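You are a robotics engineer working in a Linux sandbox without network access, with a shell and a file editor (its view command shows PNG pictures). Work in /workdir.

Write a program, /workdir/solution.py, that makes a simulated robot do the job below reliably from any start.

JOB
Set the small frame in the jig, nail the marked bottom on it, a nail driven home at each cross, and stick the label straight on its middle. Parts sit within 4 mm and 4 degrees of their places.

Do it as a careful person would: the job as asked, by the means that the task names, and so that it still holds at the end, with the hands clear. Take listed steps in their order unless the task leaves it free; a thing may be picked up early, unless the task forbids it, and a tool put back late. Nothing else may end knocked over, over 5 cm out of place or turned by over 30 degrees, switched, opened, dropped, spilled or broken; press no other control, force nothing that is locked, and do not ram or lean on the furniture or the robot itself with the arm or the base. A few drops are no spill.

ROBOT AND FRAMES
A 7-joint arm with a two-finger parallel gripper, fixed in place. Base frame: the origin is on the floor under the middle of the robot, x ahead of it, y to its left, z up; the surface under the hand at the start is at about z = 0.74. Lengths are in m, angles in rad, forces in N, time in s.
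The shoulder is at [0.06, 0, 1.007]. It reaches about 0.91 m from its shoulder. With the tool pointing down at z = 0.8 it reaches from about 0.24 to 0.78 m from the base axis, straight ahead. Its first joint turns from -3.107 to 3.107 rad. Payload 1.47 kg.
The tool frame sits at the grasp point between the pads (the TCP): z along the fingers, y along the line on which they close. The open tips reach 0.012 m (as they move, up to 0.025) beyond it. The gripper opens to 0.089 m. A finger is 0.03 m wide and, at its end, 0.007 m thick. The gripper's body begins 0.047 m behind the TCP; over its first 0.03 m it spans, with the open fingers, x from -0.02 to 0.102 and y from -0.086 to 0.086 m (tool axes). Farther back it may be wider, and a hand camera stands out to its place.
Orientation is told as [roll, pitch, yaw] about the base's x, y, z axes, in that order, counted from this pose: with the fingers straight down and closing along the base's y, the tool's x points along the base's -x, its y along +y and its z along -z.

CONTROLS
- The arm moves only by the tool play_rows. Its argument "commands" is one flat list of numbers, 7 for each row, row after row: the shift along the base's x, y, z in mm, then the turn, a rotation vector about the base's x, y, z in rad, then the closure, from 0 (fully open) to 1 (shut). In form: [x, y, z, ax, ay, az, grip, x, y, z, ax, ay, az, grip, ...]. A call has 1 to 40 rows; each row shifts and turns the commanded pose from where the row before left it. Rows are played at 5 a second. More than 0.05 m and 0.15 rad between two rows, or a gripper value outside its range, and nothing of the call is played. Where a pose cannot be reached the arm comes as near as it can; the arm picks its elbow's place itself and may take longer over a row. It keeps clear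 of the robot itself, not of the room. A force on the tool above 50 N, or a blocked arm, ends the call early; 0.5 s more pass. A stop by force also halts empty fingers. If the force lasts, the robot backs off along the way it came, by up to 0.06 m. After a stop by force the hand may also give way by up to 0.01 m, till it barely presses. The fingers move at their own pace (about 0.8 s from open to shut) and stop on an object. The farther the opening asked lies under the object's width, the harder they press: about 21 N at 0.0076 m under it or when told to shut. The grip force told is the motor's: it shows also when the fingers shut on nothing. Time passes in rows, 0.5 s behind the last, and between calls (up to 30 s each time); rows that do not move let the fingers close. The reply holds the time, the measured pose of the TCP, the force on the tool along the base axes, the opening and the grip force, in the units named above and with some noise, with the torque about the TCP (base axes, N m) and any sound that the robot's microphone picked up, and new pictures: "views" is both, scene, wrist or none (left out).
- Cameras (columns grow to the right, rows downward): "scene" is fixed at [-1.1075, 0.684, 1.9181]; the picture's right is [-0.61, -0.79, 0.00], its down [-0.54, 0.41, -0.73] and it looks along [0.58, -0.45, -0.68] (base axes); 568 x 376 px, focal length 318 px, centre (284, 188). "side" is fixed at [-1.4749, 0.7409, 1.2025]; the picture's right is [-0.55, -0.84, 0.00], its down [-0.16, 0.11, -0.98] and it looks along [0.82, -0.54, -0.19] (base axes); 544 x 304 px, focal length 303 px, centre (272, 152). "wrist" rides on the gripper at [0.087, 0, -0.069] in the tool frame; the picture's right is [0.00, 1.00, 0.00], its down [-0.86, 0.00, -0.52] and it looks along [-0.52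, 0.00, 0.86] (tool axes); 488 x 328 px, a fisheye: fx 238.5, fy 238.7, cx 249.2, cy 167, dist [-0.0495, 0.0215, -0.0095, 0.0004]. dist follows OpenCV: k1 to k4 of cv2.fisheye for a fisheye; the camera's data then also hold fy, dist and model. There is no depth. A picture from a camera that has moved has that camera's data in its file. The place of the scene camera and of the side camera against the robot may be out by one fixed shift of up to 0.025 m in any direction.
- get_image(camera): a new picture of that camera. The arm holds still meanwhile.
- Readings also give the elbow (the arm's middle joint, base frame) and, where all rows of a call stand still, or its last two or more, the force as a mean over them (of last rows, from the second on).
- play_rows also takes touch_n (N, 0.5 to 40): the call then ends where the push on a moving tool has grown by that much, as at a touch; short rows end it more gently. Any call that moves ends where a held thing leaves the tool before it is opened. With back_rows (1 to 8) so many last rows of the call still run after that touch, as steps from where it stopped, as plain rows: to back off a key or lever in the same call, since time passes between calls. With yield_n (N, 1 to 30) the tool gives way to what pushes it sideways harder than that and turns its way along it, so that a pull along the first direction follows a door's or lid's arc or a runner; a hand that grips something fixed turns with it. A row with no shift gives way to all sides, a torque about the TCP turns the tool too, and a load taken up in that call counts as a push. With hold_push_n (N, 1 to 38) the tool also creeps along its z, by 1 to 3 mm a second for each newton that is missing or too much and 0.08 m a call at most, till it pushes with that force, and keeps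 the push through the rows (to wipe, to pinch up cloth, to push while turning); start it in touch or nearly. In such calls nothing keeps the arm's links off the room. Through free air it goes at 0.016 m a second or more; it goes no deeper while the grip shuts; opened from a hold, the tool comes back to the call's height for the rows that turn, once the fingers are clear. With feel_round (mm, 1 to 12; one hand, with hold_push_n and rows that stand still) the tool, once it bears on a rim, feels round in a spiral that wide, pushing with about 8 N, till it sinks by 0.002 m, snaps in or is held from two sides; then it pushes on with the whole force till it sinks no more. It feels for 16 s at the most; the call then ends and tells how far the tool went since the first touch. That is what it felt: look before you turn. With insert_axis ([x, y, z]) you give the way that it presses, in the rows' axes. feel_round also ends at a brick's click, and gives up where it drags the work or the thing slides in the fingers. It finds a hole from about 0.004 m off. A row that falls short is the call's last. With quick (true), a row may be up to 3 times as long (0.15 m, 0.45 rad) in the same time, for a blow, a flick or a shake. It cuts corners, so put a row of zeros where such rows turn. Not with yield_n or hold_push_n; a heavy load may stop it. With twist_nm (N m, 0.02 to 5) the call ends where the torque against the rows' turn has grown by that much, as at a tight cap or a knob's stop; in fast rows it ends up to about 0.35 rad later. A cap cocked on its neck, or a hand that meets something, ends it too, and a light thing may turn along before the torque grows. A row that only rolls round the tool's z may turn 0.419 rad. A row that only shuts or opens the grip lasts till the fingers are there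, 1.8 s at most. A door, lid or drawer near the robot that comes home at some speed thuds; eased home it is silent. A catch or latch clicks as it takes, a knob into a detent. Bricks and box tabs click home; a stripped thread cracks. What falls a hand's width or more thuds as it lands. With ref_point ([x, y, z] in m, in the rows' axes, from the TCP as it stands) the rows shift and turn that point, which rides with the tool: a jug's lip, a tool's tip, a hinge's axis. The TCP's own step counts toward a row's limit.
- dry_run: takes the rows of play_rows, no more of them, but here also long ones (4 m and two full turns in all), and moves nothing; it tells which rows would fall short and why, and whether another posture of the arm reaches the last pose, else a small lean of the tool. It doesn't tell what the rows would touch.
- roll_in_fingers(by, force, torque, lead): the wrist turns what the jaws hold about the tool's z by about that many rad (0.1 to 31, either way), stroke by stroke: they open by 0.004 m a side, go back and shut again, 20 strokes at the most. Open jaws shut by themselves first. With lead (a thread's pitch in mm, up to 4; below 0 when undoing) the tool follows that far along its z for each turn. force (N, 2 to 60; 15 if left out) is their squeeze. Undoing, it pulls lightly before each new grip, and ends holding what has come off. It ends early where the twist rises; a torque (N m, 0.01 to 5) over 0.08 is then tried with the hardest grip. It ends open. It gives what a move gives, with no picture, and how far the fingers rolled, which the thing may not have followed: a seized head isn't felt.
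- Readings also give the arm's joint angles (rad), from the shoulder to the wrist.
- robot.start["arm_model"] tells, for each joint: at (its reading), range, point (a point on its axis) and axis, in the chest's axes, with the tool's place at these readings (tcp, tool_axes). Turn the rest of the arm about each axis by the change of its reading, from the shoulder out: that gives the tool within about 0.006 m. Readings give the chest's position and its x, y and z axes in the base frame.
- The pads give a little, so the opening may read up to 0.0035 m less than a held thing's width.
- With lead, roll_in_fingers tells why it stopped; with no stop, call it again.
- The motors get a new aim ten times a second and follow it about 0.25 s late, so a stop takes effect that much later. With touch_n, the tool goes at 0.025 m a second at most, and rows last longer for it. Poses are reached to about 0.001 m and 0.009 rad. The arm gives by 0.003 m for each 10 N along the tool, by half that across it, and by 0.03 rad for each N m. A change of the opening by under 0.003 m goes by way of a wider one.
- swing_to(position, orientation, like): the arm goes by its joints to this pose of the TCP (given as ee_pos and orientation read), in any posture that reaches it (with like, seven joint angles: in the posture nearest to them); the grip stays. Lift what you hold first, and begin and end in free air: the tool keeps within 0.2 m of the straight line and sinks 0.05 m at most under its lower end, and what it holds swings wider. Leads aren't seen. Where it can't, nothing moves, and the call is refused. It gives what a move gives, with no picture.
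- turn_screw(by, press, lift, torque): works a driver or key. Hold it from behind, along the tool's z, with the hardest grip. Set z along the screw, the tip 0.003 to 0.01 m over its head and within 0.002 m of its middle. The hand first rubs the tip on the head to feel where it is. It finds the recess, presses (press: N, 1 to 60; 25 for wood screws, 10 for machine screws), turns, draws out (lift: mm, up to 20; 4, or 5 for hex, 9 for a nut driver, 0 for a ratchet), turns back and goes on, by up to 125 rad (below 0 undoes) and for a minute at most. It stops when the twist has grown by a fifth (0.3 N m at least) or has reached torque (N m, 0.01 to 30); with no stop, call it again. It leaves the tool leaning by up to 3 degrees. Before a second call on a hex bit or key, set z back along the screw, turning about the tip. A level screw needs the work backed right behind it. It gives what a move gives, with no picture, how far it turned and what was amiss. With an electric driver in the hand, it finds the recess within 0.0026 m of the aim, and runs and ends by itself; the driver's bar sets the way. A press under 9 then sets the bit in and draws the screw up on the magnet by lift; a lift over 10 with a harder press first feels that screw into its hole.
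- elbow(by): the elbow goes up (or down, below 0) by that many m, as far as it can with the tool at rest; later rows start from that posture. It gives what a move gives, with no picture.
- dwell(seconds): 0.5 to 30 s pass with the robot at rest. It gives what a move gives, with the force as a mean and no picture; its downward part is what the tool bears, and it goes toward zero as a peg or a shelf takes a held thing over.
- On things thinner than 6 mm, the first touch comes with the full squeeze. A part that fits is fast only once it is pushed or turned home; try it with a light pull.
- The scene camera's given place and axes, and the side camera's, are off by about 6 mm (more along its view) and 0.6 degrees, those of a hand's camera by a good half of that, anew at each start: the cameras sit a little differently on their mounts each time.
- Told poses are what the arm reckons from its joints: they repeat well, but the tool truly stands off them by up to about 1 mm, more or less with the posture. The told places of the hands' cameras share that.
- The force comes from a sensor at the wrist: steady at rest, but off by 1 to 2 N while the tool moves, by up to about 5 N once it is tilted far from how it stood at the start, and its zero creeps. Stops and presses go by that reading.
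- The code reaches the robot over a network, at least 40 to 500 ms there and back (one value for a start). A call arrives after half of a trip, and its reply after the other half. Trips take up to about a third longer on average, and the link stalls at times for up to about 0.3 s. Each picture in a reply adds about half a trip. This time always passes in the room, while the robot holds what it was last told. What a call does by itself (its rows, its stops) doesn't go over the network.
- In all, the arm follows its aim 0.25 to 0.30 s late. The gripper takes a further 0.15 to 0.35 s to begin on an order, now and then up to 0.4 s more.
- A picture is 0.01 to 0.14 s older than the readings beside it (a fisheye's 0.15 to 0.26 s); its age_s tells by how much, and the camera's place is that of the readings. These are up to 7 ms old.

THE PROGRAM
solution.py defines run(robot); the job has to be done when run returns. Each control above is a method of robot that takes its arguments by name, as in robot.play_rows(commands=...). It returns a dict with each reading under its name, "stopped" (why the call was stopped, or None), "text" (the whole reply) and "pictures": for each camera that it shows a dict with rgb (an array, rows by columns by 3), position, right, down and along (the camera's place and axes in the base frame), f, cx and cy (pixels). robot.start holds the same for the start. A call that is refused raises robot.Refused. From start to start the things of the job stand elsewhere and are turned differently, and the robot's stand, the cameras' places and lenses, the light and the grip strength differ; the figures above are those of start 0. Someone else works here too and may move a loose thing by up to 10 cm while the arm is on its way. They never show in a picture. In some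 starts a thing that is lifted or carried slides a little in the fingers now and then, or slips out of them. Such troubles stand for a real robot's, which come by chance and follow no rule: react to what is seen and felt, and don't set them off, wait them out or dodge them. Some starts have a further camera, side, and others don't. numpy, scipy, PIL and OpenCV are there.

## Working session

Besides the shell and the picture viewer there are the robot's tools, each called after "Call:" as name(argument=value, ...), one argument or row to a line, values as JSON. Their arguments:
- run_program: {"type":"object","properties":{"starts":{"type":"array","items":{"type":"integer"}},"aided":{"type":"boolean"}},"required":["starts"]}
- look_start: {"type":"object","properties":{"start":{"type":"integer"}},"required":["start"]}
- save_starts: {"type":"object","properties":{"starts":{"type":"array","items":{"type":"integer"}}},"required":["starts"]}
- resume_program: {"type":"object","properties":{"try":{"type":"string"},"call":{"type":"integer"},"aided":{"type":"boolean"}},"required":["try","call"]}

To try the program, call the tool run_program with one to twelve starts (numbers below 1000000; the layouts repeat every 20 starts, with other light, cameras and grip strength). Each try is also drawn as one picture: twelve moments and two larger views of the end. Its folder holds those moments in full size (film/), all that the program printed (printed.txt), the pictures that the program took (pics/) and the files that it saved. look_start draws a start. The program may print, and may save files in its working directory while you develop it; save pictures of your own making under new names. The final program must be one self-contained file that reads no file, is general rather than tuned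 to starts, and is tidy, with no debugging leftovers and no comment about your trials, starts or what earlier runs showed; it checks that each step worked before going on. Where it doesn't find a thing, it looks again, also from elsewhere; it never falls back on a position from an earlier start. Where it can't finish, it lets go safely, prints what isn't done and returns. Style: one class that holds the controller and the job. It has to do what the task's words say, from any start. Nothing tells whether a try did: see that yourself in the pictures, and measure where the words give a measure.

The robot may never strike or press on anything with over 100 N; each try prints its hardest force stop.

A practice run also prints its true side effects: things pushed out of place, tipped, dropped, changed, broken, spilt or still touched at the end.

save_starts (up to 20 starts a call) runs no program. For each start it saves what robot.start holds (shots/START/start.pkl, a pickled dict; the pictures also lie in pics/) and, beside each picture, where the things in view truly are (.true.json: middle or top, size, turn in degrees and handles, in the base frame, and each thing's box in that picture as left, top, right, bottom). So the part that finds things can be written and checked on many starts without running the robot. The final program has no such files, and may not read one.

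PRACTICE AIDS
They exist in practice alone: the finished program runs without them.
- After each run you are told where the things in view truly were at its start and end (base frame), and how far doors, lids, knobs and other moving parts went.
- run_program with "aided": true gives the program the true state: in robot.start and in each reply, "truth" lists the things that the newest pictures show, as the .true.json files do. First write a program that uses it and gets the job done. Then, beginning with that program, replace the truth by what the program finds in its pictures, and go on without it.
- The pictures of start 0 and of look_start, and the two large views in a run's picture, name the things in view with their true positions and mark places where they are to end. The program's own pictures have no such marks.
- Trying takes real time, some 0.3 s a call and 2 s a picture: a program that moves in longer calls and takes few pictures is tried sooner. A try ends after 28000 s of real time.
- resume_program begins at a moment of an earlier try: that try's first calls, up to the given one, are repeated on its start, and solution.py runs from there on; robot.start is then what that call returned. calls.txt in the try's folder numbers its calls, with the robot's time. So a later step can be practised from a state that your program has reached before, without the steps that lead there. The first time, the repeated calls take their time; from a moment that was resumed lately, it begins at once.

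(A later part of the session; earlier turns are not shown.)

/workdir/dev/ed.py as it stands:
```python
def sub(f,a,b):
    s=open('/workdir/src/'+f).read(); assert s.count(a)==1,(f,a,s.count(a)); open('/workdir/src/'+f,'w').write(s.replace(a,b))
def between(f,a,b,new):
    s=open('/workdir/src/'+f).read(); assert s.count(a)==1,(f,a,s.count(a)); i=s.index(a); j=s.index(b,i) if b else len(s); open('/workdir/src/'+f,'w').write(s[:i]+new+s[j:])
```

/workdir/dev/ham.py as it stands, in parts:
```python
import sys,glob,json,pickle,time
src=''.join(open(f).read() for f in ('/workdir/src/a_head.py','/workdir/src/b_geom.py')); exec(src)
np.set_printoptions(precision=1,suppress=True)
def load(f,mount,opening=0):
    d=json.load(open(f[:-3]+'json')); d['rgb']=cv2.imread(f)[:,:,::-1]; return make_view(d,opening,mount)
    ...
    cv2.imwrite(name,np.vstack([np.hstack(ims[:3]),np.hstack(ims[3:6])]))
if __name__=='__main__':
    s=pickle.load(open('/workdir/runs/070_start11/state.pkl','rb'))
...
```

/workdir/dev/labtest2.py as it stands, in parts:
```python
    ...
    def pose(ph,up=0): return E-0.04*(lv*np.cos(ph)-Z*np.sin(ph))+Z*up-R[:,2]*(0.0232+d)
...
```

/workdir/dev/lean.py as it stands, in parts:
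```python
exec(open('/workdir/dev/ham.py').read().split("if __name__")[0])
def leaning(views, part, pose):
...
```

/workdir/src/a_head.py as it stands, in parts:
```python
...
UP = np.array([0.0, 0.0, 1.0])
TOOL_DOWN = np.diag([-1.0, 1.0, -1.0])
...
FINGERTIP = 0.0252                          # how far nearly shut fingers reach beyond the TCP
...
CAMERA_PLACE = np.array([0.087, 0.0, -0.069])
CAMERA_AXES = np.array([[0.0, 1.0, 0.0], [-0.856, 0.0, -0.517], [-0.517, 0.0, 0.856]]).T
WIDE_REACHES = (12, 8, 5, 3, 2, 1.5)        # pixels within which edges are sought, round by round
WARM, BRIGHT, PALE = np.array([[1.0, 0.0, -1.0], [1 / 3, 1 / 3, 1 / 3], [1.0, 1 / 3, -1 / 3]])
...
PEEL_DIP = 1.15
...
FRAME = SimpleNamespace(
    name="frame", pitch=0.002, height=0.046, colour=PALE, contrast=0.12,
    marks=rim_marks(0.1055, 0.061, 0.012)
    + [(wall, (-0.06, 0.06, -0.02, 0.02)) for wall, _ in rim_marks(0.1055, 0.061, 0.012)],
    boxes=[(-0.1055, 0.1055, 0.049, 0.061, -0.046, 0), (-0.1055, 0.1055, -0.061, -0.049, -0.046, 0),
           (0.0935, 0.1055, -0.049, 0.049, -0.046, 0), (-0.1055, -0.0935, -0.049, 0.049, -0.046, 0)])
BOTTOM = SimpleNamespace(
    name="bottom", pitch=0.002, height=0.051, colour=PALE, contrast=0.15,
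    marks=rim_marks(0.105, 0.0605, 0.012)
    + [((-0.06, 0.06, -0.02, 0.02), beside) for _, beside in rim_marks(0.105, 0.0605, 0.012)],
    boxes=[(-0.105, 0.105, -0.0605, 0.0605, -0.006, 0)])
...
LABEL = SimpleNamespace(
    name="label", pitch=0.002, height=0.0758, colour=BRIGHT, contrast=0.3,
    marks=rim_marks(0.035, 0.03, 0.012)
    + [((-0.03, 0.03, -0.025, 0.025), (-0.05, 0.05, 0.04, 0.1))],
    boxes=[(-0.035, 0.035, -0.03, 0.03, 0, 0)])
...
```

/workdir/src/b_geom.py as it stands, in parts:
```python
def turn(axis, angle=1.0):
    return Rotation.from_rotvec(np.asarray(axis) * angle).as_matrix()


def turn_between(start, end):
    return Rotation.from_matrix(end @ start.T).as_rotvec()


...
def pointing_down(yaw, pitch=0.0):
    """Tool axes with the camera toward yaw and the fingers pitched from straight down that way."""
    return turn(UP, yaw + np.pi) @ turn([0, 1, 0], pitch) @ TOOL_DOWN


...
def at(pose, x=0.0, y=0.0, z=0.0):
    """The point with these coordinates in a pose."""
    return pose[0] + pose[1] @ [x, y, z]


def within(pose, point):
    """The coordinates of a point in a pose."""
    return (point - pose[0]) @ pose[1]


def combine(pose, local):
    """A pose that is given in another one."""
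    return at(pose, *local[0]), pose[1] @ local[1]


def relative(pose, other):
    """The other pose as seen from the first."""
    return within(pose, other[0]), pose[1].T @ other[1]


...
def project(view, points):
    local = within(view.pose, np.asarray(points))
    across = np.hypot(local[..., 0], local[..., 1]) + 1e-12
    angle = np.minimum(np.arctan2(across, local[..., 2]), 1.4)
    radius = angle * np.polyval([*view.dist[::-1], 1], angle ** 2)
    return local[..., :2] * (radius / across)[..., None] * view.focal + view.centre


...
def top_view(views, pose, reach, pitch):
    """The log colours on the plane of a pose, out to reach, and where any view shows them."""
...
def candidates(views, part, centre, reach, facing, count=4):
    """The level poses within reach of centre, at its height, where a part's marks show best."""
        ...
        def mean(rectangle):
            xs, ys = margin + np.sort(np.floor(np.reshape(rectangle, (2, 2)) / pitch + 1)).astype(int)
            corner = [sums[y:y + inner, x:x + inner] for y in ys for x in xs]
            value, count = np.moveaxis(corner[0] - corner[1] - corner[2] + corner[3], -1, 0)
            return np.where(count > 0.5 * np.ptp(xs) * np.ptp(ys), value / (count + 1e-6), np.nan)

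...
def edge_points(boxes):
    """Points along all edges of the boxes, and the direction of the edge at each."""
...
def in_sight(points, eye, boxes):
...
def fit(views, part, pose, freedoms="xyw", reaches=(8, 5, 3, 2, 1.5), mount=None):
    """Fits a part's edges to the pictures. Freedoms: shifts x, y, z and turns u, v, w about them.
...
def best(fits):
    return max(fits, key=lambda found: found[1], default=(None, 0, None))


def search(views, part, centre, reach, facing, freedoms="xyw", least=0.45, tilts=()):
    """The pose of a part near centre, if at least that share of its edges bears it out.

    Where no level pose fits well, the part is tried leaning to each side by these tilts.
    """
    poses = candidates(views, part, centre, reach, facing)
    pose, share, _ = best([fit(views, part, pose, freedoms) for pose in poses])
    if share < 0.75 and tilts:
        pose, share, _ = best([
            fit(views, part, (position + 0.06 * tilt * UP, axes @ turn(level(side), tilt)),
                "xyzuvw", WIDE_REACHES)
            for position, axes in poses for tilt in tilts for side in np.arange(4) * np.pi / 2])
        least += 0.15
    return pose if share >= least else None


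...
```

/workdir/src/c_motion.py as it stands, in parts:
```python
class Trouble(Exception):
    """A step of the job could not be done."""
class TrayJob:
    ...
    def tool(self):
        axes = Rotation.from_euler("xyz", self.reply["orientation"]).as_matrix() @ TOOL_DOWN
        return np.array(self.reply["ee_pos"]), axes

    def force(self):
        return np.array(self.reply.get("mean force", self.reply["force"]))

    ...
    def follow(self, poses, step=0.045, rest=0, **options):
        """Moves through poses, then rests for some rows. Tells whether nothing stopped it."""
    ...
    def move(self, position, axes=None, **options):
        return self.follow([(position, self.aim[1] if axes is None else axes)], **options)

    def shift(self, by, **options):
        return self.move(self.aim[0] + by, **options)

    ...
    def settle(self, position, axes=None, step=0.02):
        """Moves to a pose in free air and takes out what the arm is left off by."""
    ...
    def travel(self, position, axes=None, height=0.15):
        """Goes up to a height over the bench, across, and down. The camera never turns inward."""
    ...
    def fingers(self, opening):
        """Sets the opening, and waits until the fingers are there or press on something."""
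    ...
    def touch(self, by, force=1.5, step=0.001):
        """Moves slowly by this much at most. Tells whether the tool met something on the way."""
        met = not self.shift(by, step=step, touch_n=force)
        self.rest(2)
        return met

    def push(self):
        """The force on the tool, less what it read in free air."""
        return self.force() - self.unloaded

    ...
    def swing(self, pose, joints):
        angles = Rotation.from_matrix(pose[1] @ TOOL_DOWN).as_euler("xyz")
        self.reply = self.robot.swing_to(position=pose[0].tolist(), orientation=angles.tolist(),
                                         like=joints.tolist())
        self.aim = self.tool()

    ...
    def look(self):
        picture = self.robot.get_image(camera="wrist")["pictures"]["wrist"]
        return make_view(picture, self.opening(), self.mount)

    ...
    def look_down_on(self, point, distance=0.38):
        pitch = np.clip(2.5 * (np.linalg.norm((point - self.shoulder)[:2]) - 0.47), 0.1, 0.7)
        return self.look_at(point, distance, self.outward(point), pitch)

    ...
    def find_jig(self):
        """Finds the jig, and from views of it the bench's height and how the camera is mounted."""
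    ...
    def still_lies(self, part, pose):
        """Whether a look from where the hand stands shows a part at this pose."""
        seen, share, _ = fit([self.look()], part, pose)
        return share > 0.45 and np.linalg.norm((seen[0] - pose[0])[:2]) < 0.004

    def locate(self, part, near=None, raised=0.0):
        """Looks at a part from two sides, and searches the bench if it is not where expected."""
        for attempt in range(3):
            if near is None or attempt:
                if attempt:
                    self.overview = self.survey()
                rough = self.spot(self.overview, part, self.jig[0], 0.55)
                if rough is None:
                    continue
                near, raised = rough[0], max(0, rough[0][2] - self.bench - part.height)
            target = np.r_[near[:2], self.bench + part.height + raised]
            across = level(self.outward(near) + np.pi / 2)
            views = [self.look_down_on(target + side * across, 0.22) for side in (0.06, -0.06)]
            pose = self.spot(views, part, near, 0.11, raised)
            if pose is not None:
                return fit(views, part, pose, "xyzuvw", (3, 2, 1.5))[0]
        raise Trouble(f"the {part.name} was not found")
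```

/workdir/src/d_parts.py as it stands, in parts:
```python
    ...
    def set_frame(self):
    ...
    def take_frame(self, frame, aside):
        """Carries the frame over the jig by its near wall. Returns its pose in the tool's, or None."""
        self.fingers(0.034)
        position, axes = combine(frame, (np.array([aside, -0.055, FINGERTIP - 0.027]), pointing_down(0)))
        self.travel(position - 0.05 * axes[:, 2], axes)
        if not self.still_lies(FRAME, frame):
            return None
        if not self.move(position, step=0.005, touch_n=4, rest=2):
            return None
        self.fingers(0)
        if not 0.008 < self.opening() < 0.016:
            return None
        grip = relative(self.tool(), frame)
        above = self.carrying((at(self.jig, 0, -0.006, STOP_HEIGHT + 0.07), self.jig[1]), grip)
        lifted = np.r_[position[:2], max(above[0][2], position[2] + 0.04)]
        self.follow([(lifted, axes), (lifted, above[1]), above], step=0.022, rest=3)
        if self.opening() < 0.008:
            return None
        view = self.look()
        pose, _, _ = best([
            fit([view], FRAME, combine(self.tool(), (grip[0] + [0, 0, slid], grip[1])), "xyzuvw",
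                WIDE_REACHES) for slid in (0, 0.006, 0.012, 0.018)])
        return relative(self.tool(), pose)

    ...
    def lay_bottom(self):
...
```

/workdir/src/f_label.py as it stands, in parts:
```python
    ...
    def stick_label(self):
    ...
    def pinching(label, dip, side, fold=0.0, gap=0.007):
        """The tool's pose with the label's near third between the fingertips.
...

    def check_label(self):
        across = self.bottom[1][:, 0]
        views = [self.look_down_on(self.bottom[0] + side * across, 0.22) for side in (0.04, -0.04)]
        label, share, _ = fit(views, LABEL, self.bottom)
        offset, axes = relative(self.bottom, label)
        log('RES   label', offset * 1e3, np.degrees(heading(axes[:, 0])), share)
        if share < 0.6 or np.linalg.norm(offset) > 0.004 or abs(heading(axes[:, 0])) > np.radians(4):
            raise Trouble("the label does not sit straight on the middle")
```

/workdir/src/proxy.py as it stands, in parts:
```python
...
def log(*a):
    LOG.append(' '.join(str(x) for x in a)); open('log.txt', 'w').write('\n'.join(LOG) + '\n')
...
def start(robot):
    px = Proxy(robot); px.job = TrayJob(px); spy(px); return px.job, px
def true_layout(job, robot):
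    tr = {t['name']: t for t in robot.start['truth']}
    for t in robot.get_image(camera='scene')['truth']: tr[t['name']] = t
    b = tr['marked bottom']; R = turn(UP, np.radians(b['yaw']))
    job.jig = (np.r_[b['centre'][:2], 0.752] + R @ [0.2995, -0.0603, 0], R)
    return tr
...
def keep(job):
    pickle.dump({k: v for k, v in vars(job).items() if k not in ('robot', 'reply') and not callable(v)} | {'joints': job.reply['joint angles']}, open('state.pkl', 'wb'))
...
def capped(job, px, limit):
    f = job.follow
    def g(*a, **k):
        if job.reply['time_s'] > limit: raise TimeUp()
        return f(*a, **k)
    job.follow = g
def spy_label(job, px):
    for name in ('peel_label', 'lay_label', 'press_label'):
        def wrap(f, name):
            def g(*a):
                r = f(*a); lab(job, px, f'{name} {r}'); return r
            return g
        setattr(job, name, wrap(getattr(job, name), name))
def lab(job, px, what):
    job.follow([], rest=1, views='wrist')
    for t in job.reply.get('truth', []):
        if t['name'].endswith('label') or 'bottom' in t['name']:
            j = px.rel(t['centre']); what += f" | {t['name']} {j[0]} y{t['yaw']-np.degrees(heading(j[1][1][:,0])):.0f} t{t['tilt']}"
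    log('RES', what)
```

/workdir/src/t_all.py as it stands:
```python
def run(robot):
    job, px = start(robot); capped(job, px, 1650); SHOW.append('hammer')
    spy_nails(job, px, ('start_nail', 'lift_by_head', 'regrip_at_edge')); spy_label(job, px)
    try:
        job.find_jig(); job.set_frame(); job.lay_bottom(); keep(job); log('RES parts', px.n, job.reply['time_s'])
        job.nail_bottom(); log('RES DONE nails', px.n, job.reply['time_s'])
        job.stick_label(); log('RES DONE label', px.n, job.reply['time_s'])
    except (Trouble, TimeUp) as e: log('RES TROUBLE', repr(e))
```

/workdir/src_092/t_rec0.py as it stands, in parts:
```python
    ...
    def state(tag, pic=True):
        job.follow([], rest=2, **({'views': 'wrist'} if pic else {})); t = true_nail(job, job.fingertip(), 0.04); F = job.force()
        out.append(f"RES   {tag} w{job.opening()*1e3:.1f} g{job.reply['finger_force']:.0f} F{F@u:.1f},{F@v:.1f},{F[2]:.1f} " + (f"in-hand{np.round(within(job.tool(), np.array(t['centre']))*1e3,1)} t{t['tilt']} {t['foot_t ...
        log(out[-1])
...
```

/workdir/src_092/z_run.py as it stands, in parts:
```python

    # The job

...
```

```bash
cd /workdir; python3 - <<'E'
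from PIL import Image
fs=['093_start1006/pics/836','093_start11/pics/818','093_start1001/pics/040','093_start1006/pics/881']
import os,glob
print(sorted(os.listdir('runs/093_start1001/pics'))[20:40:2])
im=Image.new('RGB',(976*3//2,656*3//2))
for i,f in enumerate(fs):
    p=f'runs/{f}_wrist.png'
    if not os.path.exists(p): p=sorted(glob.glob('runs/093_start1001/pics/04*_wrist.png'))[-1]; print(p)
    im.paste(Image.open(p).resize((732,492),Image.BICUBIC),(732*(i%2),492*(i//2)))
im.save('/tmp/a.png')
E
```

```text
['025_wrist.json', '027_wrist.json', '030_wrist.json', '032_wrist.json', '035_wrist.json', '037_wrist.json', '043_wrist.json', '050_wrist.json', '076_wrist.json', '079_wrist.json']
runs/093_start1001/pics/043_wrist.png
```

View /tmp/a.png

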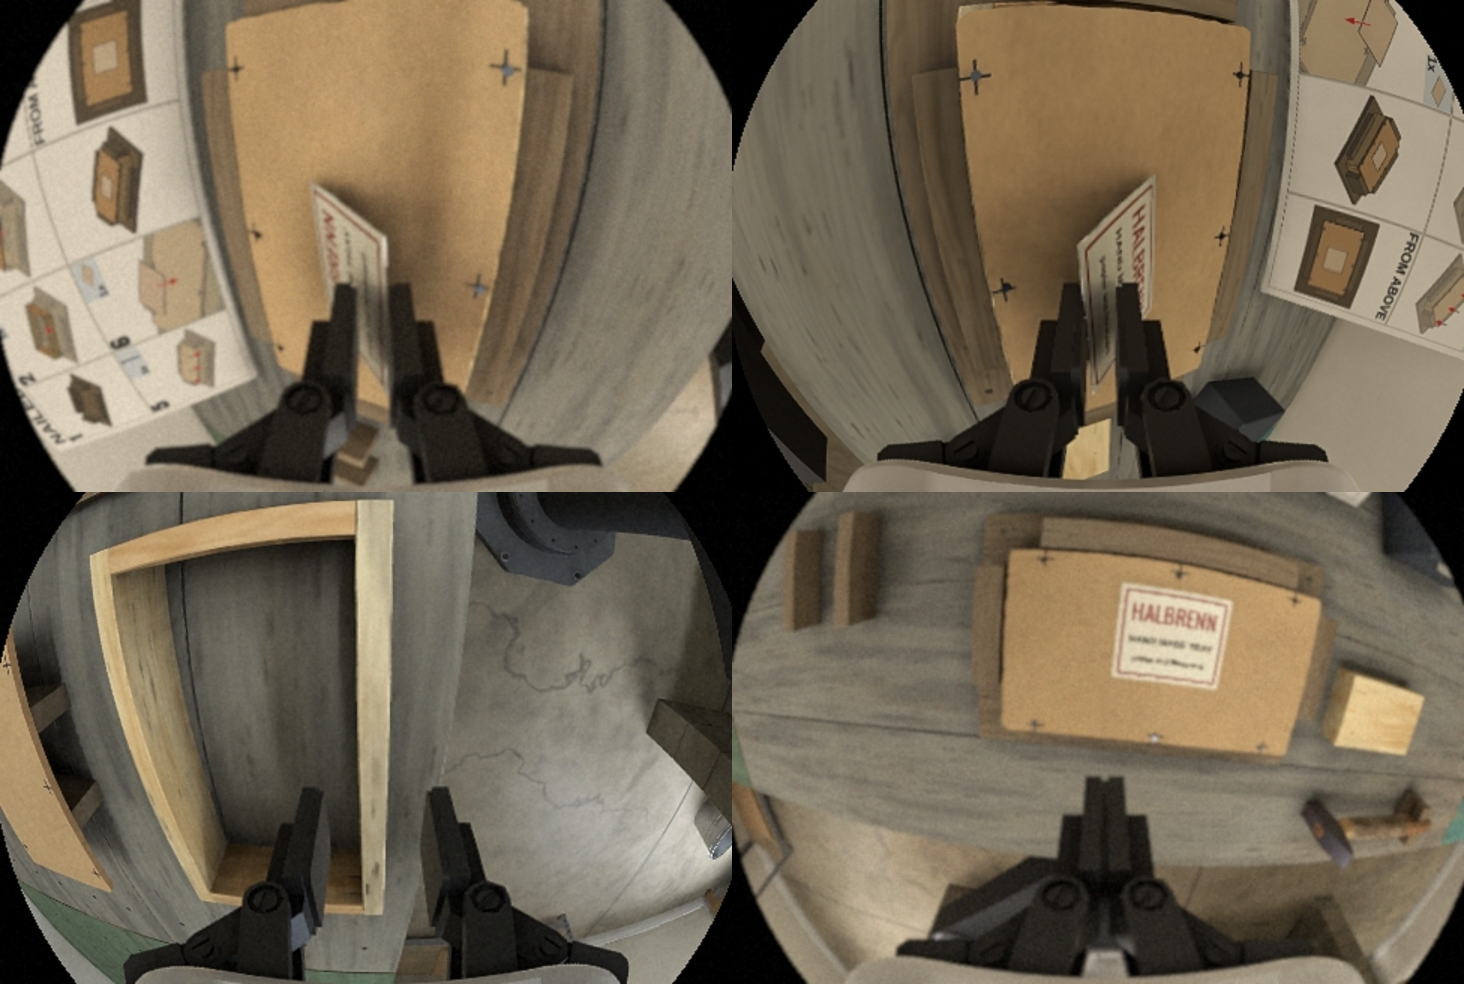

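```bash
cd /workdir; cat > dev/inhand.py <<'E'
exec(open('/workdir/dev/ham.py').read().split("if __name__")[0])
import re,os
def info(run):
    L=open(f'/workdir/runs/{run}/log.txt').read()
    mount=np.array([float(x) for x in re.search(r'fit jig.*\[(.*)\]',L).group(1).split()])/1e3
    return L,mount
def pics(run):
    return sorted(glob.glob(f'/workdir/runs/{run}/pics/*_wrist.png'))
def pic_of(run,L,pattern,k=-1):
    lines=[l for l in L.split('\n') if 'get_image' in l]; n=[i for i,l in enumerate(lines) if pattern in l][k]
    fs=[f for f in pics(run) if not f.endswith('000_wrist.png')]
    return fs[n],lines[n]
if __name__=='__main__':
  for run in ('093_start1001','093_start1003','093_start1006','093_start1007','093_start1008','091_start4','092_start15','092_start13'):
    L,mount=info(run); f,line=pic_of(run,L,' take_frame<set_frame get_image'); v=load(f,mount,0.012)
    R=v.told[1]@CAMERA_AXES.T; tool=(v.told[0]-R@CAMERA_PLACE,R); d=0.027 if run[2]=='3' else 0.025
    nom=combine(tool,relative((np.array([0,-0.055,FINGERTIP-d]),pointing_down(0)),(np.zeros(3),np.eye(3))))
    print(run,f[-13:-10])
    for fr,re_ in (('xyzuvw',WIDE_REACHES),('xyzuvw',(4,3,2,1.5)),('xz',(8,5,3,2,1.5))):
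        out=''
        for sl in (0,0.006,-0.005):
            p,sh,_=fit([v],FRAME,(nom[0]-sl*UP,nom[1]),fr,re_); o,a=relative(nom,p); out+=f' {o*1e3} {np.degrees(Rotation.from_matrix(a).as_rotvec())} {sh:.2f} |'
        print('  ',fr,len(re_),out)
    if run=='093_start1001':
        p,_,_=fit([v],FRAME,nom,'xyzuvw',WIDE_REACHES); ims=[]
        for q in (nom,p):
            a=cv2.resize(cv2.imread(f),None,fx=2,fy=2,interpolation=cv2.INTER_CUBIC); pts,_=edge_points(FRAME.boxes); ok=in_sight(pts,within(q,v.pose[0]),FRAME.boxes)
            for x in (project(v,q[0]+pts[ok]@q[1].T)+0.5)*2: cv2.circle(a,tuple(int(c) for c in x),1,(0,255,0),-1)
            ims.append(a[:560,100:700])
        cv2.imwrite('/tmp/a.png',np.hstack(ims))
E
python3 dev/inhand.py
```

```text
093_start1001 050
   xyzuvw 6  [ 2.3  1.9 -3.4] [ 0.9 -1.6 -1.8] 0.69 | [ 2.3  1.8 -3.3] [ 0.8 -1.6 -1.8] 0.69 | [ 2.3  1.8 -3.4] [ 0.9 -1.6 -1.8] 0.69 |
   xyzuvw 4  [ 1.2 -0.3 -2.6] [ 1.6  0.  -0.1] 0.89 | [ 1.3 -0.4 -5.1] [-3.6  0.  -0.2] 0.70 | [ 0.8 -0.6  2.7] [ 4.4 -0.1 -0.1] 0.72 |
   xz 5  [ 1.   0.  -1.1] [0. 0. 0.] 0.57 | [ 1.   0.  -1.1] [0. 0. 0.] 0.58 | [ 1.  -0.  -1.1] [0. 0. 0.] 0.59 |
093_start1003 075
   xyzuvw 6  [ 1.8  1.9 -3.3] [ 0.6 -2.1 -2. ] 0.63 | [ 0.7 -0.8 -2.9] [ 1.9 -0.1 -0. ] 0.89 | [ 0.7 -0.8 -2.9] [ 2.  -0.1 -0. ] 0.89 |
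   xyzuvw 4  [ 0.6 -0.7 -2.8] [ 1.9 -0.2 -0. ] 0.88 | [ 0.6 -0.3 -2.9] [-1.  -0.1 -0.1] 0.66 | [ 0.3 -0.6  1.9] [ 4.6 -0.4 -0. ] 0.70 |
   xz 5  [ 0.5 -0.  -1.4] [ 0. -0.  0.] 0.62 | [ 0.5 -0.  -1.4] [ 0. -0.  0.] 0.61 | [ 0.5  0.  -1.4] [ 0. -0.  0.] 0.61 |
093_start1006 047
   xyzuvw 6  [ 1.4 -0.3 -0.9] [ 0.8  0.1 -0.1] 0.83 | [ 1.4 -0.3 -0.9] [ 0.8  0.1 -0.1] 0.83 | [ 1.4 -0.3 -0.9] [ 0.8  0.1 -0.1] 0.82 |
   xyzuvw 4  [ 1.4 -0.3 -0.9] [ 0.8  0.1 -0.1] 0.82 | [ 1.7 -0.4 -4.4] [-2.8 -0.1 -0. ] 0.51 | [ 0.8 -0.6  1.8] [ 3.5 -0.6  0.1] 0.47 |
   xz 5  [ 1.2 -0.  -0. ] [-0.  0.  0.] 0.66 | [ 1.2  0.  -0.1] [-0.  0.  0.] 0.66 | [ 1.2 -0.  -0. ] [-0.  0.  0.] 0.67 |
093_start1007 049
   xyzuvw 6  [-0.7 -1.  -1. ] [ 0.8 -0.3  0.1] 0.81 | [-0.7 -1.  -1. ] [ 0.8 -0.3  0.1] 0.81 | [-0.7 -1.  -1. ] [ 0.8 -0.3  0.1] 0.81 |
   xyzuvw 4  [-0.7 -1.  -1. ] [ 0.8 -0.3  0.1] 0.81 | [-0.6 -1.1 -4.3] [-2.8 -0.3  0.2] 0.66 | [-0.9 -0.3  5.1] [ 0.3 -0.4  0.1] 0.59 |
   xz 5  [-0.6  0.  -0.7] [ 0.  0. -0.] 0.71 | [-0.6  0.  -0.7] [ 0.  0. -0.] 0.71 | [-0.6 -0.  -0.7] [ 0.  0. -0.] 0.71 |
093_start1008 048
   xyzuvw 6  [ 2.7  0.3 -0.3] [ 0.4  0.5 -0.1] 0.82 | [ 2.7  0.3 -0.3] [ 0.4  0.5 -0.1] 0.81 | [ 2.7  0.3 -0.3] [ 0.4  0.5 -0.1] 0.81 |
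   xyzuvw 4  [-0.5  0.4 -0.3] [ 0.4  0.6 -0.1] 0.68 | [-0.3  0.5 -3.8] [-3.4  0.9 -0.2] 0.57 | [ 0.5 -0.4  4.8] [-0.4 -1.8 -0.1] 0.51 |
   xz 5  [ 2.4 -0.   0.5] [-0.  0. -0.] 0.75 | [2.4 0.  0.5] [-0.  0. -0.] 0.75 | [ 2.4 -0.   0.5] [-0.  0. -0.] 0.75 |
091_start4 048
   xyzuvw 6  [ 1.8 -0.4 -0.9] [1.3 0.1 0.1] 0.83 | [ 1.8 -0.4 -0.9] [1.3 0.1 0.1] 0.82 | [ 1.8 -0.4 -0.9] [1.3 0.1 0.1] 0.83 |
   xyzuvw 4  [ 1.8 -0.4 -1. ] [1.3 0.1 0.1] 0.83 | [ 0.8  0.  -4.7] [-2.9 -0.9 -0.2] 0.55 | [ 1.8 -0.4 -0.9] [1.3 0.1 0.1] 0.83 |
   xz 5  [ 1.6 -0.   0.8] [-0. -0.  0.] 0.69 | [1.6 0.  0.8] [-0. -0.  0.] 0.69 | [ 1.6 -0.   0.8] [-0. -0.  0.] 0.69 |
092_start15 068
   xyzuvw 6  [ 1.7 -1.2 -8.4] [ 2.  -0.2 -0.3] 0.90 | [ 1.7 -1.2 -8.4] [ 2.  -0.2 -0.3] 0.90 | [ 1.7 -1.2 -8.4] [ 2.  -0.2 -0.3] 0.90 |
   xyzuvw 4  [ 0.6 -0.4 -1.2] [ 2.  -0.7 -0.3] 0.56 | [ 1.7 -1.2 -8.4] [ 2.  -0.2 -0.3] 0.90 | [-0.3  0.2  3.4] [ 1.6 -1.3 -0.3] 0.48 |
   xz 5  [ 1.5 -0.  -6.4] [-0.  0. -0.] 0.68 | [ 1.5  0.1 -6.5] [-0.  0. -0.] 0.68 | [ 0.8 -0.   4.6] [-0.  0. -0.] 0.37 |
092_start13 054
   xyzuvw 6  [ 0.6 -0.4 -5.5] [0.8 0.4 0. ] 0.96 | [ 0.6 -0.3 -5.5] [0.8 0.4 0. ] 0.96 | [ 0.6 -0.3 -5.5] [0.8 0.4 0. ] 0.96 |
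   xyzuvw 4  [ 0.6 -0.4 -5.5] [0.8 0.4 0. ] 0.96 | [ 0.6 -0.4 -5.5] [0.8 0.4 0. ] 0.96 | [ 0.5 -0.5 -0.8] [ 4.7  0.3 -0. ] 0.70 |
   xz 5  [ 0.4  0.  -4.9] [-0.  0.  0.] 0.79 | [ 0.4  0.  -4.9] [-0.  0.  0.] 0.79 | [ 0.2 -0.   2.5] [-0.  0.  0.] 0.48 |
```

View /tmp/a.png

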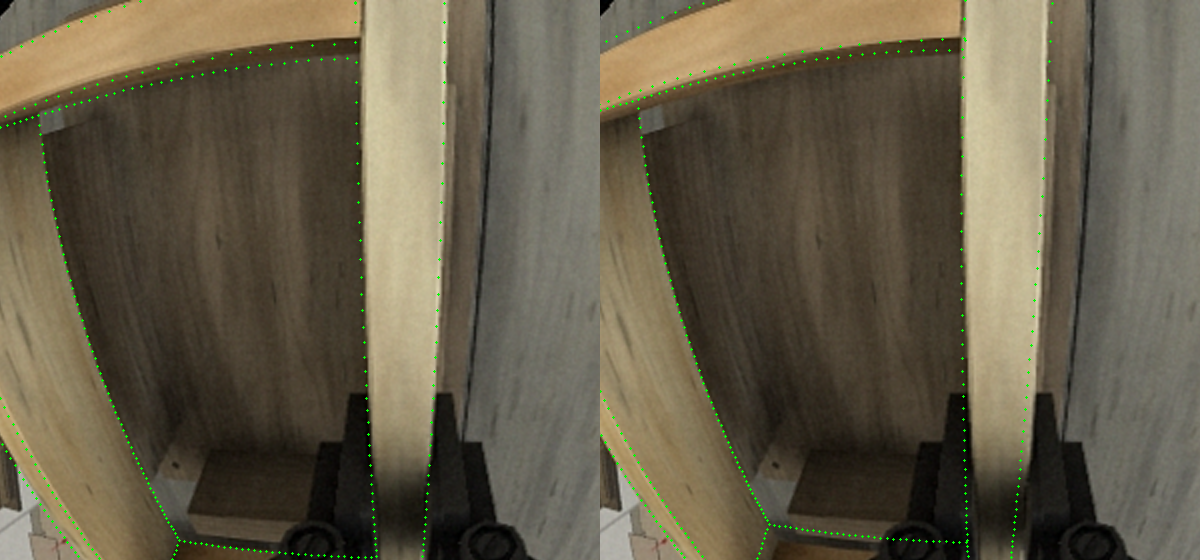

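```bash
cd /workdir; python3 - <<'E'
exec(open('/workdir/dev/ed.py').read())
between('d_parts.py','        pose, _, _ = best([','        return relative(self.tool(), pose)','''        pose, _, _ = best([
            fit([view], FRAME, combine(self.tool(), (grip[0] + [0, 0, slid], grip[1])), "xyzuv", reaches)
            for slid in (0, 0.006, 0.012, 0.018) for reaches in (WIDE_REACHES, WIDE_REACHES[2:])])
''')
sub('b_geom.py','''    if share < 0.75 and tilts:
        pose''','''    if share < 0.75 and tilts:
        poses = poses[:2] + candidates(views, part, centre + 0.03 * UP, reach, facing, 2)
        pose''')
E
cat > dev/lean2.py <<'E'
exec(open('/workdir/dev/inhand.py').read().split("if __name__=='__main__':\n  for run")[0])
for run,jig in (('093_start1001',(0.4291,0.458)),('093_start1003',(0.4291,0.3874)),('091_start260',(0.3231,0.4934))):
    L,mount=info(run); J=(np.array([*jig,0.752]),turn(UP,-np.pi/4))
    print(run,pic_of(run,L,'survey<locate')[1][:80])
    for pat,ks,reach,z in (('locate<set_frame',(-2,-1),0.11,0.046),('survey<locate',(-3,-2,-1),0.55,0.034)):
        views=[load(pic_of(run,L,pat,k)[0],mount) for k in ks]; t=time.time()
        p=search(views,FRAME,at(J,-0.1*('260' in run),0,z),reach,-np.pi/4,'xyzw',tilts=(0.15,0.45))
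        print(pat,p and (within(J,at(p,z=-0.023))*1e3+[0,0,752],round(np.degrees(np.arccos(p[1][2,2]))),fit(views,FRAME,p,'xyzuvw',(2,1.5))[1]),round(time.time()-t))
E
python3 dev/lean2.py
```

```text
093_start1001 74 survey<locate get_image  | frame(-0.3,-3.8,806.0) y180 t11 | bottom(-300.8,60
locate<set_frame (array([  0.9,  -4. , 804.3]), 11, np.float64(0.9675675675675676)) 3
survey<locate (array([  1.1,  -3.9, 804.7]), 11, np.float64(0.9446078431372549)) 13
093_start1003 91 survey<locate get_image  | frame(-3.2,0.9,800.0) y180 t14 | bottom(-300.2,60.
locate<set_frame (array([ -2.5,   0.5, 798.6]), 14, np.float64(0.9394160583941605)) 3
survey<locate (array([ -2.6,   0.2, 799. ]), 14, np.float64(0.9424643584521385)) 13
091_start260 58 survey<locate get_image  | frame(-137.5,-55.4,799.0) y-5 t28 | bottom(-299.4,
locate<set_frame None 7
survey<locate (array([-138.1,  -54.4,  798.3]), 28, np.float64(0.9110873058382432)) 12
```

```bash
cd /workdir; python3 - <<'E'
exec(open('/workdir/dev/ed.py').read())
between('c_motion.py','    def swing(self','    def stand_upright','''    def swing(self, pose, joints):
        """Goes to a pose in the posture nearest to these joint angles, part of the way by rows if need be."""
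        angles = Rotation.from_matrix(pose[1] @ TOOL_DOWN).as_euler("xyz")
        for share in (0.4, 0.6, 1.0, 1.0):
            try:
                self.reply = self.robot.swing_to(
                    position=pose[0].tolist(), orientation=angles.tolist(), like=joints.tolist())
                break
            except self.robot.Refused:
                position, axes = self.aim
                self.move(position + share * (pose[0] - position) + 0.03 * UP,
                          turn(turn_between(axes, pose[1]), share) @ axes, rest=2)
        self.aim = self.tool()

''')
E
cat > dev/lab.py <<'E'
exec(open('/workdir/dev/inhand.py').read().split("if __name__=='__main__':\n  for run")[0])
ims=[]
for run in ('093_start1009','093_start1002','093_start1007','093_start19'):
    L,mount=info(run); s=pickle.load(open(f'/workdir/runs/{run}/state.pkl','rb'))
    views=[load(f,mount) for f in pics(run)[-2:]]
    b=fit(views,BOTTOM,s['bottom'],'xyw')[0]
    c=top_view(views,b,0.05,0.00025)[0]; ims.append(np.clip((np.exp(c)-12)*1.2,0,255)[::-1,:,::-1].astype(np.uint8))
    g=c[...,1]; print(run,np.round(g[190:210].mean(0)[48:90:2],2), np.round(g[:,190:210].mean(1)[68:110:2],2))
cv2.imwrite('/tmp/a.png',np.hstack(ims))
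E
python3 dev/lab.py
```

```text
093_start1009 [5.3 5.3 5.4 5.5 5.5 5.4 5.3 5.2 5.2 5.2 5.3 5.4 5.5 5.5 5.5 5.5 5.5 5.5
 5.5 5.4 5.4] [5.2 5.2 5.2 5.2 5.2 5.2 5.3 5.3 5.4 5.5 5.5 5.5 5.4 5.3 5.2 5.2 5.3 5.4
 5.5 5.5 5.5]
093_start1002 [5.1 5.1 5.  5.  5.1 5.1 5.2 5.2 5.3 5.4 5.4 5.3 5.2 5.  4.9 5.  5.2 5.3
 5.4 5.4 5.4] [5.1 5.1 5.1 5.1 5.2 5.2 5.3 5.4 5.4 5.4 5.3 5.2 5.1 5.1 5.1 5.2 5.3 5.4
 5.4 5.4 5.4]
093_start1007 [5.  5.  5.  5.  5.  5.1 5.1 5.2 5.3 5.3 5.3 5.3 5.2 5.1 5.  5.1 5.2 5.3
 5.3 5.4 5.4] [5.1 5.1 5.1 5.1 5.1 5.1 5.1 5.2 5.2 5.3 5.3 5.3 5.3 5.2 5.1 5.  5.  5.1
 5.2 5.3 5.4]
093_start19 [4.9 4.9 5.  5.1 5.2 5.2 5.3 5.2 5.1 5.  4.8 4.8 4.9 5.1 5.2 5.3 5.3 5.3
 5.3 5.2 5.2] [4.9 4.9 4.9 5.  5.  5.1 5.2 5.2 5.3 5.2 5.1 5.  4.8 4.8 4.9 5.1 5.2 5.3
 5.3 5.3 5.3]
```

View /tmp/a.png

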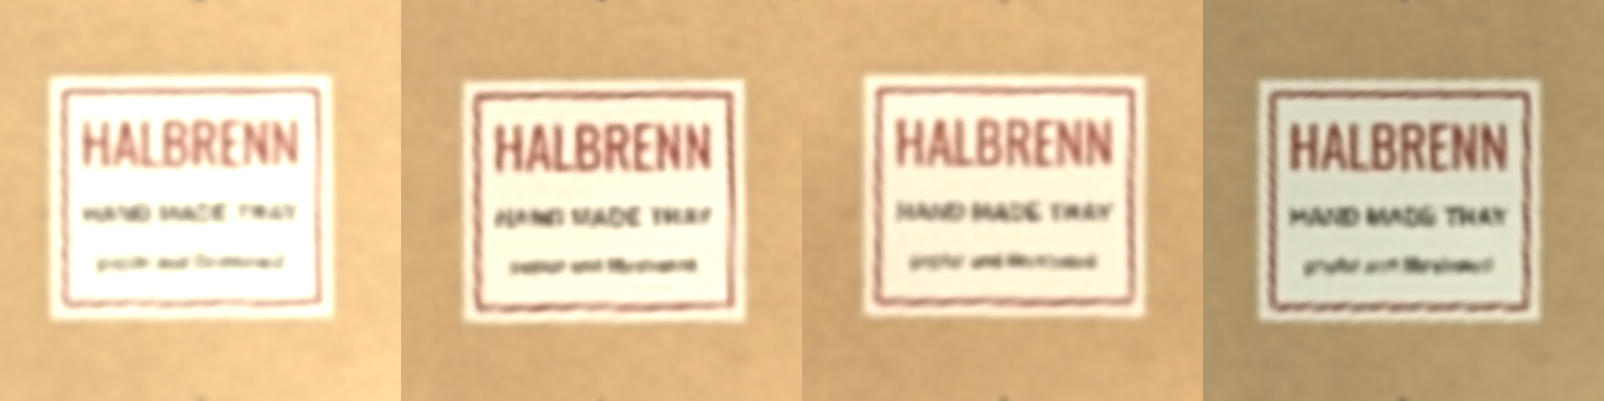

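```bash
cd /workdir; cat > dev/lab.py <<'E'
exec(open('/workdir/dev/inhand.py').read().split("if __name__=='__main__':\n  for run")[0])
def outline(views,pose):
    warmth = top_view(views, pose, 0.05, 0.0005)[0] @ WARM
    paper = warmth < (np.median(warmth[:, :10]) + np.median(warmth[80:120, 80:120])) / 2
    contours, _ = cv2.findContours(paper.astype(np.uint8), cv2.RETR_EXTERNAL, cv2.CHAIN_APPROX_NONE)
    return cv2.minAreaRect(max(contours, key=cv2.contourArea))
for d in sorted(glob.glob('/workdir/runs/093*/state.pkl')):
    run=d.split('/')[-2]; L,mount=info(run); s=pickle.load(open(d,'rb')); J=s['jig']
    views=[load(f,mount) for f in pics(run)[-2:]]
    b=fit(views,BOTTOM,s['bottom'],'xyw')[0]; c,sz,a=outline(views,b); print(run,(np.array(c)-100)/2,np.array(sz)/2,round((a+45)%90-45,1),end=' | ')
    calls=[l.split()[0] for l in open(f'/workdir/runs/{run}/calls.txt') if 'get_image' in l]
    lines=L.split('\n'); gi=[i for i,l in enumerate(lines) if 'get_image' in l]
    for n,i in enumerate(gi):
        for pat,part,op in (('still_lies<peel',LABEL,0.026),('still_lies<take_frame',FRAME,0.034),('still_lies<carry',BOTTOM,0.022)):
            if pat in lines[i]:
                prev=[l for l in lines[:i] if l.startswith('   fit '+part.name)][-1]; m=re.search(r'\((.*)\) y([-\d.]+)',prev); p=np.array(eval(m.group(1)))/1e3
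                pose=(at(J,p[0],p[1],p[2]-J[0][2]),J[1]@turn(UP,np.radians(float(m.group(2)))))
                v=load(f'/workdir/runs/{run}/pics/{int(calls[n]):03d}_wrist.png',mount,op)
                print(part.name[0],[f"{fit([v],part,pose,'xyw',r)[1]:.2f}" for r in ((8,5,3,2,1.5),(3,2,1.5))],end=' ')
    print()
E
head -12 runs/093_start1002/calls.txt | cut -c1-100; python3 dev/lab.py
```

```text
1 0.9 s play_rows
2 4.8 s swing_to
3 6.9 s play_rows
4 8.0 s play_rows
5 9.9 s play_rows
6 10.1 s get_image
7 13.1 s play_rows
8 13.3 s get_image
9 16.3 s play_rows
10 16.7 s get_image
11 19.9 s play_rows
12 20.1 s get_image
093_start1002 [ 0.5 -0. ] [61. 71.] 0.0 | Traceback (most recent call last):
  File "/workdir/dev/lab.py", line 18, in <module>
    v=load(f'/workdir/runs/{run}/pics/{int(calls[n]):03d}_wrist.png',mount,op)
  File "<string>", line 5, in load
FileNotFoundError: [Errno 2] No such file or directory: '/workdir/runs/093_start1002/pics/034_wrist.json'
```

```bash
cd /workdir; python3 - <<'E'
s=open('dev/lab.py').read()
s=s.replace("""if 'get_image' in l]
    for n""","""if 'get_image' in l or re.match('RES (start_nail|lift_by|regrip|peel_l|lay_l|press_l)',l)]
    fs=[f for f in pics(run) if not f.endswith('000_wrist.png')]; assert len(fs)==len(gi),(len(fs),len(gi))
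    for n""").replace("load(f'/workdir/runs/{run}/pics/{int(calls[n]):03d}_wrist.png',mount,op)","load(fs[n],mount,op)")
open('dev/lab.py','w').write(s)
E
python3 dev/lab.py
```

```text
093_start1002 [ 0.5 -0. ] [61. 71.] 0.0 | f ['0.87', '0.88'] b ['0.97', '0.97'] l ['1.00', '1.00'] 
093_start1004 [0. 1.] [61. 71.] 0.0 | f ['0.82', '0.82'] b ['0.98', '0.98'] l ['1.00', '1.00'] 
093_start1006 [ 1.  13.2] [61.5 71. ] 0.0 | f ['0.81', '0.82'] b ['0.99', '0.99'] l ['0.90', '0.93'] 
093_start1007 [0.2 1. ] [61.  70.5] 0.0 | f ['0.84', '0.84'] b ['0.80', '0.80'] l ['1.00', '1.00'] 
093_start1008 [-1.8  0.2] [60.5 70.5] 0.0 | f ['0.81', '0.81'] b ['0.95', '0.95'] l ['1.00', '0.99'] 
093_start1009 [-2.5  1. ] [61. 71.] 0.0 | f ['0.90', '0.91'] b ['0.99', '0.99'] l ['1.00', '1.00'] 
093_start1017 [0.2 0.5] [61.  70.5] 0.0 | f ['0.83', '0.83'] b ['0.99', '0.99'] l ['1.00', '1.00'] 
093_start11 [0. 0.] [100. 100.] 0.0 | f ['0.82', '0.82'] b ['0.96', '0.96'] l ['1.00', '1.00'] 
093_start19 [-1.  0.] [61. 71.] 0.0 | f ['0.85', '0.85'] b ['0.98', '0.98'] l ['0.96', '0.97'] 
```

```bash
cd /workdir; python3 - <<'E'
s=open('dev/lab.py').read()
s=s.replace("v=load(fs[n]","pose=(np.r_[pose[0][:2],s['bench']+LABEL.height],pose[1]) if part is LABEL else pose; v=load(fs[n]")
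s=s.replace("""[f"{fit([v],part,pose,'xyw',r)[1]:.2f}" for r in ((8,5,3,2,1.5),(3,2,1.5))]""","""*[f"{(q:=fit([v],part,pose,fr,r))[1]:.2f}/{np.linalg.norm(q[0][0]-pose[0])*1e3:.0f}" for fr,r in (('xyw',(8,5,3,2,1.5)),('xyw',(3,2,1.5)),('xyzw',(3,2,1.5)))]""")
open('dev/lab.py','w').write(s)
E
python3 dev/lab.py; grep -A1 "still_lies<peel" runs/093*/log.txt | grep fit | cut -c1-90
```

```text
093_start1002 [ 0.5 -0. ] [61. 71.] 0.0 | f 0.87/1 0.88/1 0.88/1 b 0.97/1 0.97/1 0.99/1 l 0.90/1 0.88/1 1.00/3 
093_start1004 [0. 1.] [61. 71.] 0.0 | f 0.82/0 0.82/0 0.93/1 b 0.98/0 0.98/0 0.96/1 l 0.54/1 0.54/1 1.00/5 
093_start1006 [ 1.  13.2] [61.5 71. ] 0.0 | f 0.81/0 0.82/0 0.86/1 b 0.99/1 0.99/1 0.99/1 l 0.51/1 0.51/1 1.00/5 
093_start1007 [0.2 1. ] [61.  70.5] 0.0 | f 0.84/1 0.84/1 0.85/1 b 0.80/1 0.80/1 0.89/3 l 0.63/1 0.69/1 1.00/3 
093_start1008 [-1.8  0.2] [60.5 70.5] 0.0 | f 0.81/1 0.81/1 0.82/1 b 0.95/2 0.95/2 0.95/2 l 0.89/1 0.91/1 1.00/3 
093_start1009 [-2.5  1. ] [61. 71.] 0.0 | f 0.90/1 0.91/1 0.94/1 b 0.99/2 0.99/2 0.99/2 l 0.52/1 0.52/1 1.00/4 
093_start1017 [0.2 0.5] [61.  70.5] 0.0 | f 0.83/1 0.83/1 0.84/1 b 0.99/1 0.99/1 0.99/1 l 0.78/1 0.78/1 1.00/3 
093_start11 [0. 0.] [100. 100.] 0.0 | f 0.82/1 0.82/1 0.83/1 b 0.96/2 0.96/2 0.98/2 l 0.99/0 1.00/0 1.00/2 
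093_start19 [-1.  0.] [61. 71.] 0.0 | f 0.85/0 0.85/0 0.82/0 b 0.98/1 0.98/1 0.99/1 l 0.91/1 0.88/1 1.00/3 
runs/093_start1002/log.txt-   fit label (306.7,128.6,814.8) y13.2 t0.0 share 0.84 
runs/093_start1004/log.txt-   fit label (274.1,101.5,815.1) y-16.6 t0.0 share 0.54 
runs/093_start1006/log.txt-   fit label (281.4,140.5,815.0) y4.6 t0.0 share 0.51 
runs/093_start1007/log.txt-   fit label (291.1,88.3,814.4) y-33.1 t0.0 share 0.63 
runs/093_start1008/log.txt-   fit label (276.7,72.2,815.0) y-10.8 t0.0 share 0.93 
runs/093_start1009/log.txt-   fit label (308.2,63.9,814.9) y14.1 t0.0 share 0.52 
runs/093_start1017/log.txt-   fit label (258.6,77.5,815.2) y-14.1 t0.0 share 0.78 
runs/093_start11/log.txt-   fit label (295.2,120.5,816.0) y-27.4 t0.0 share 1.00 
runs/093_start19/log.txt-   fit label (261.8,138.6,815.2) y-20.8 t0.0 share 0.88 
```

```bash
cd /workdir; python3 - <<'E'
exec(open('/workdir/dev/ed.py').read())
between('c_motion.py','        seen, share, _ = fit([self.look()], part, pose)','    def locate','''        seen, share, _ = fit([self.look()], part, pose, "xyzw", (3, 2, 1.5))
        return share > 0.7 and np.linalg.norm(seen[0] - pose[0]) < 0.008

''')
between('f_label.py','    def check_label','    # The job' if False else None,'''    def check_label(self):
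        across = self.bottom[1][:, 0]
        views = [self.look_down_on(self.bottom[0] + side * across, 0.22) for side in (0.04, -0.04)]
        warmth = top_view(views, fit(views, BOTTOM, self.bottom)[0], 0.05, 0.0005)[0] @ WARM
        paper = warmth < (np.median(warmth[:, :10]) + np.median(warmth[80:120, 80:120])) / 2
        middle, size, angle = cv2.minAreaRect(np.argwhere(paper).astype(np.float32)) if False else outline(paper)
''')
between('f_label.py','        middle, size, angle = cv2',None,'''        outlines, _ = cv2.findContours(paper.astype(np.uint8), cv2.RETR_EXTERNAL, cv2.CHAIN_APPROX_NONE)
        middle, size, angle = cv2.minAreaRect(max(outlines, key=cv2.contourArea))
        log('RES   label', (np.array(middle) - 100) / 2, np.array(size) / 2, angle)
        if (np.linalg.norm(np.subtract(middle, 100)) * 0.0005 > 0.004 or abs((angle + 45) % 90 - 45) > 4
                or abs(np.prod(size) * 0.0005 ** 2 - 0.07 * 0.06) > 0.0005):
            raise Trouble("the label does not sit straight on the middle")
''')
E
cat > src/t_label.py <<'E'
def run(robot):
    job, px = start(robot); capped(job, px, 700); spy_label(job, px)
    slack0 = [0, 0.0015, -0.0015][int(abs(robot.start['ee_pos'][1]) * 1e4) % 3]
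    def lay_label(side):
        self = job; target = self.bottom; away = target[1][:, 1]
        def path(slack):
            return [(p + away * slack * fold / PEEL_DIP, a) for fold in np.linspace(PEEL_DIP, 0, 6) for p, a in [self.pinching(target, PEEL_DIP, side, fold, 0.0088)]]
        position, axes = path(slack0)[0]
        self.travel(position + 0.01 * UP, axes, height=0.185)
        for slack in (slack0, 0.002, 0.004):
            self.settle(path(slack)[0][0] + 0.006 * UP); lab(job, px, f'above slack {slack}'); self.unloaded = self.force()
            self.follow(path(slack), step=0.003, rest=3); lab(job, px, f'folded F{self.push() @ target[1]}')
            stuck = self.touch(-0.005 * axes[:, 2], 2 + max(0, -self.push() @ axes[:, 2]), 0.0005); lab(job, px, f'pulled {stuck} F{self.push() @ target[1]}')
            if stuck: break
            self.follow(path(slack)[::-1][1:], step=0.005)
        self.fingers(0.01); lab(job, px, 'opened')
        self.shift(-0.025 * axes[:, 2], step=0.002); lab(job, px, 'off')
    job.lay_label = lay_label
    try:
        job.find_jig(); job.set_frame(); job.lay_bottom(); keep(job); log('RES parts', px.n, job.reply['time_s'])
        job.stick_label(); log('RES DONE label', px.n, job.reply['time_s'])
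    except (Trouble, TimeUp) as e: log('RES TROUBLE', repr(e))
E
bash build.sh t_label.py
```

```text
undefined: []
```

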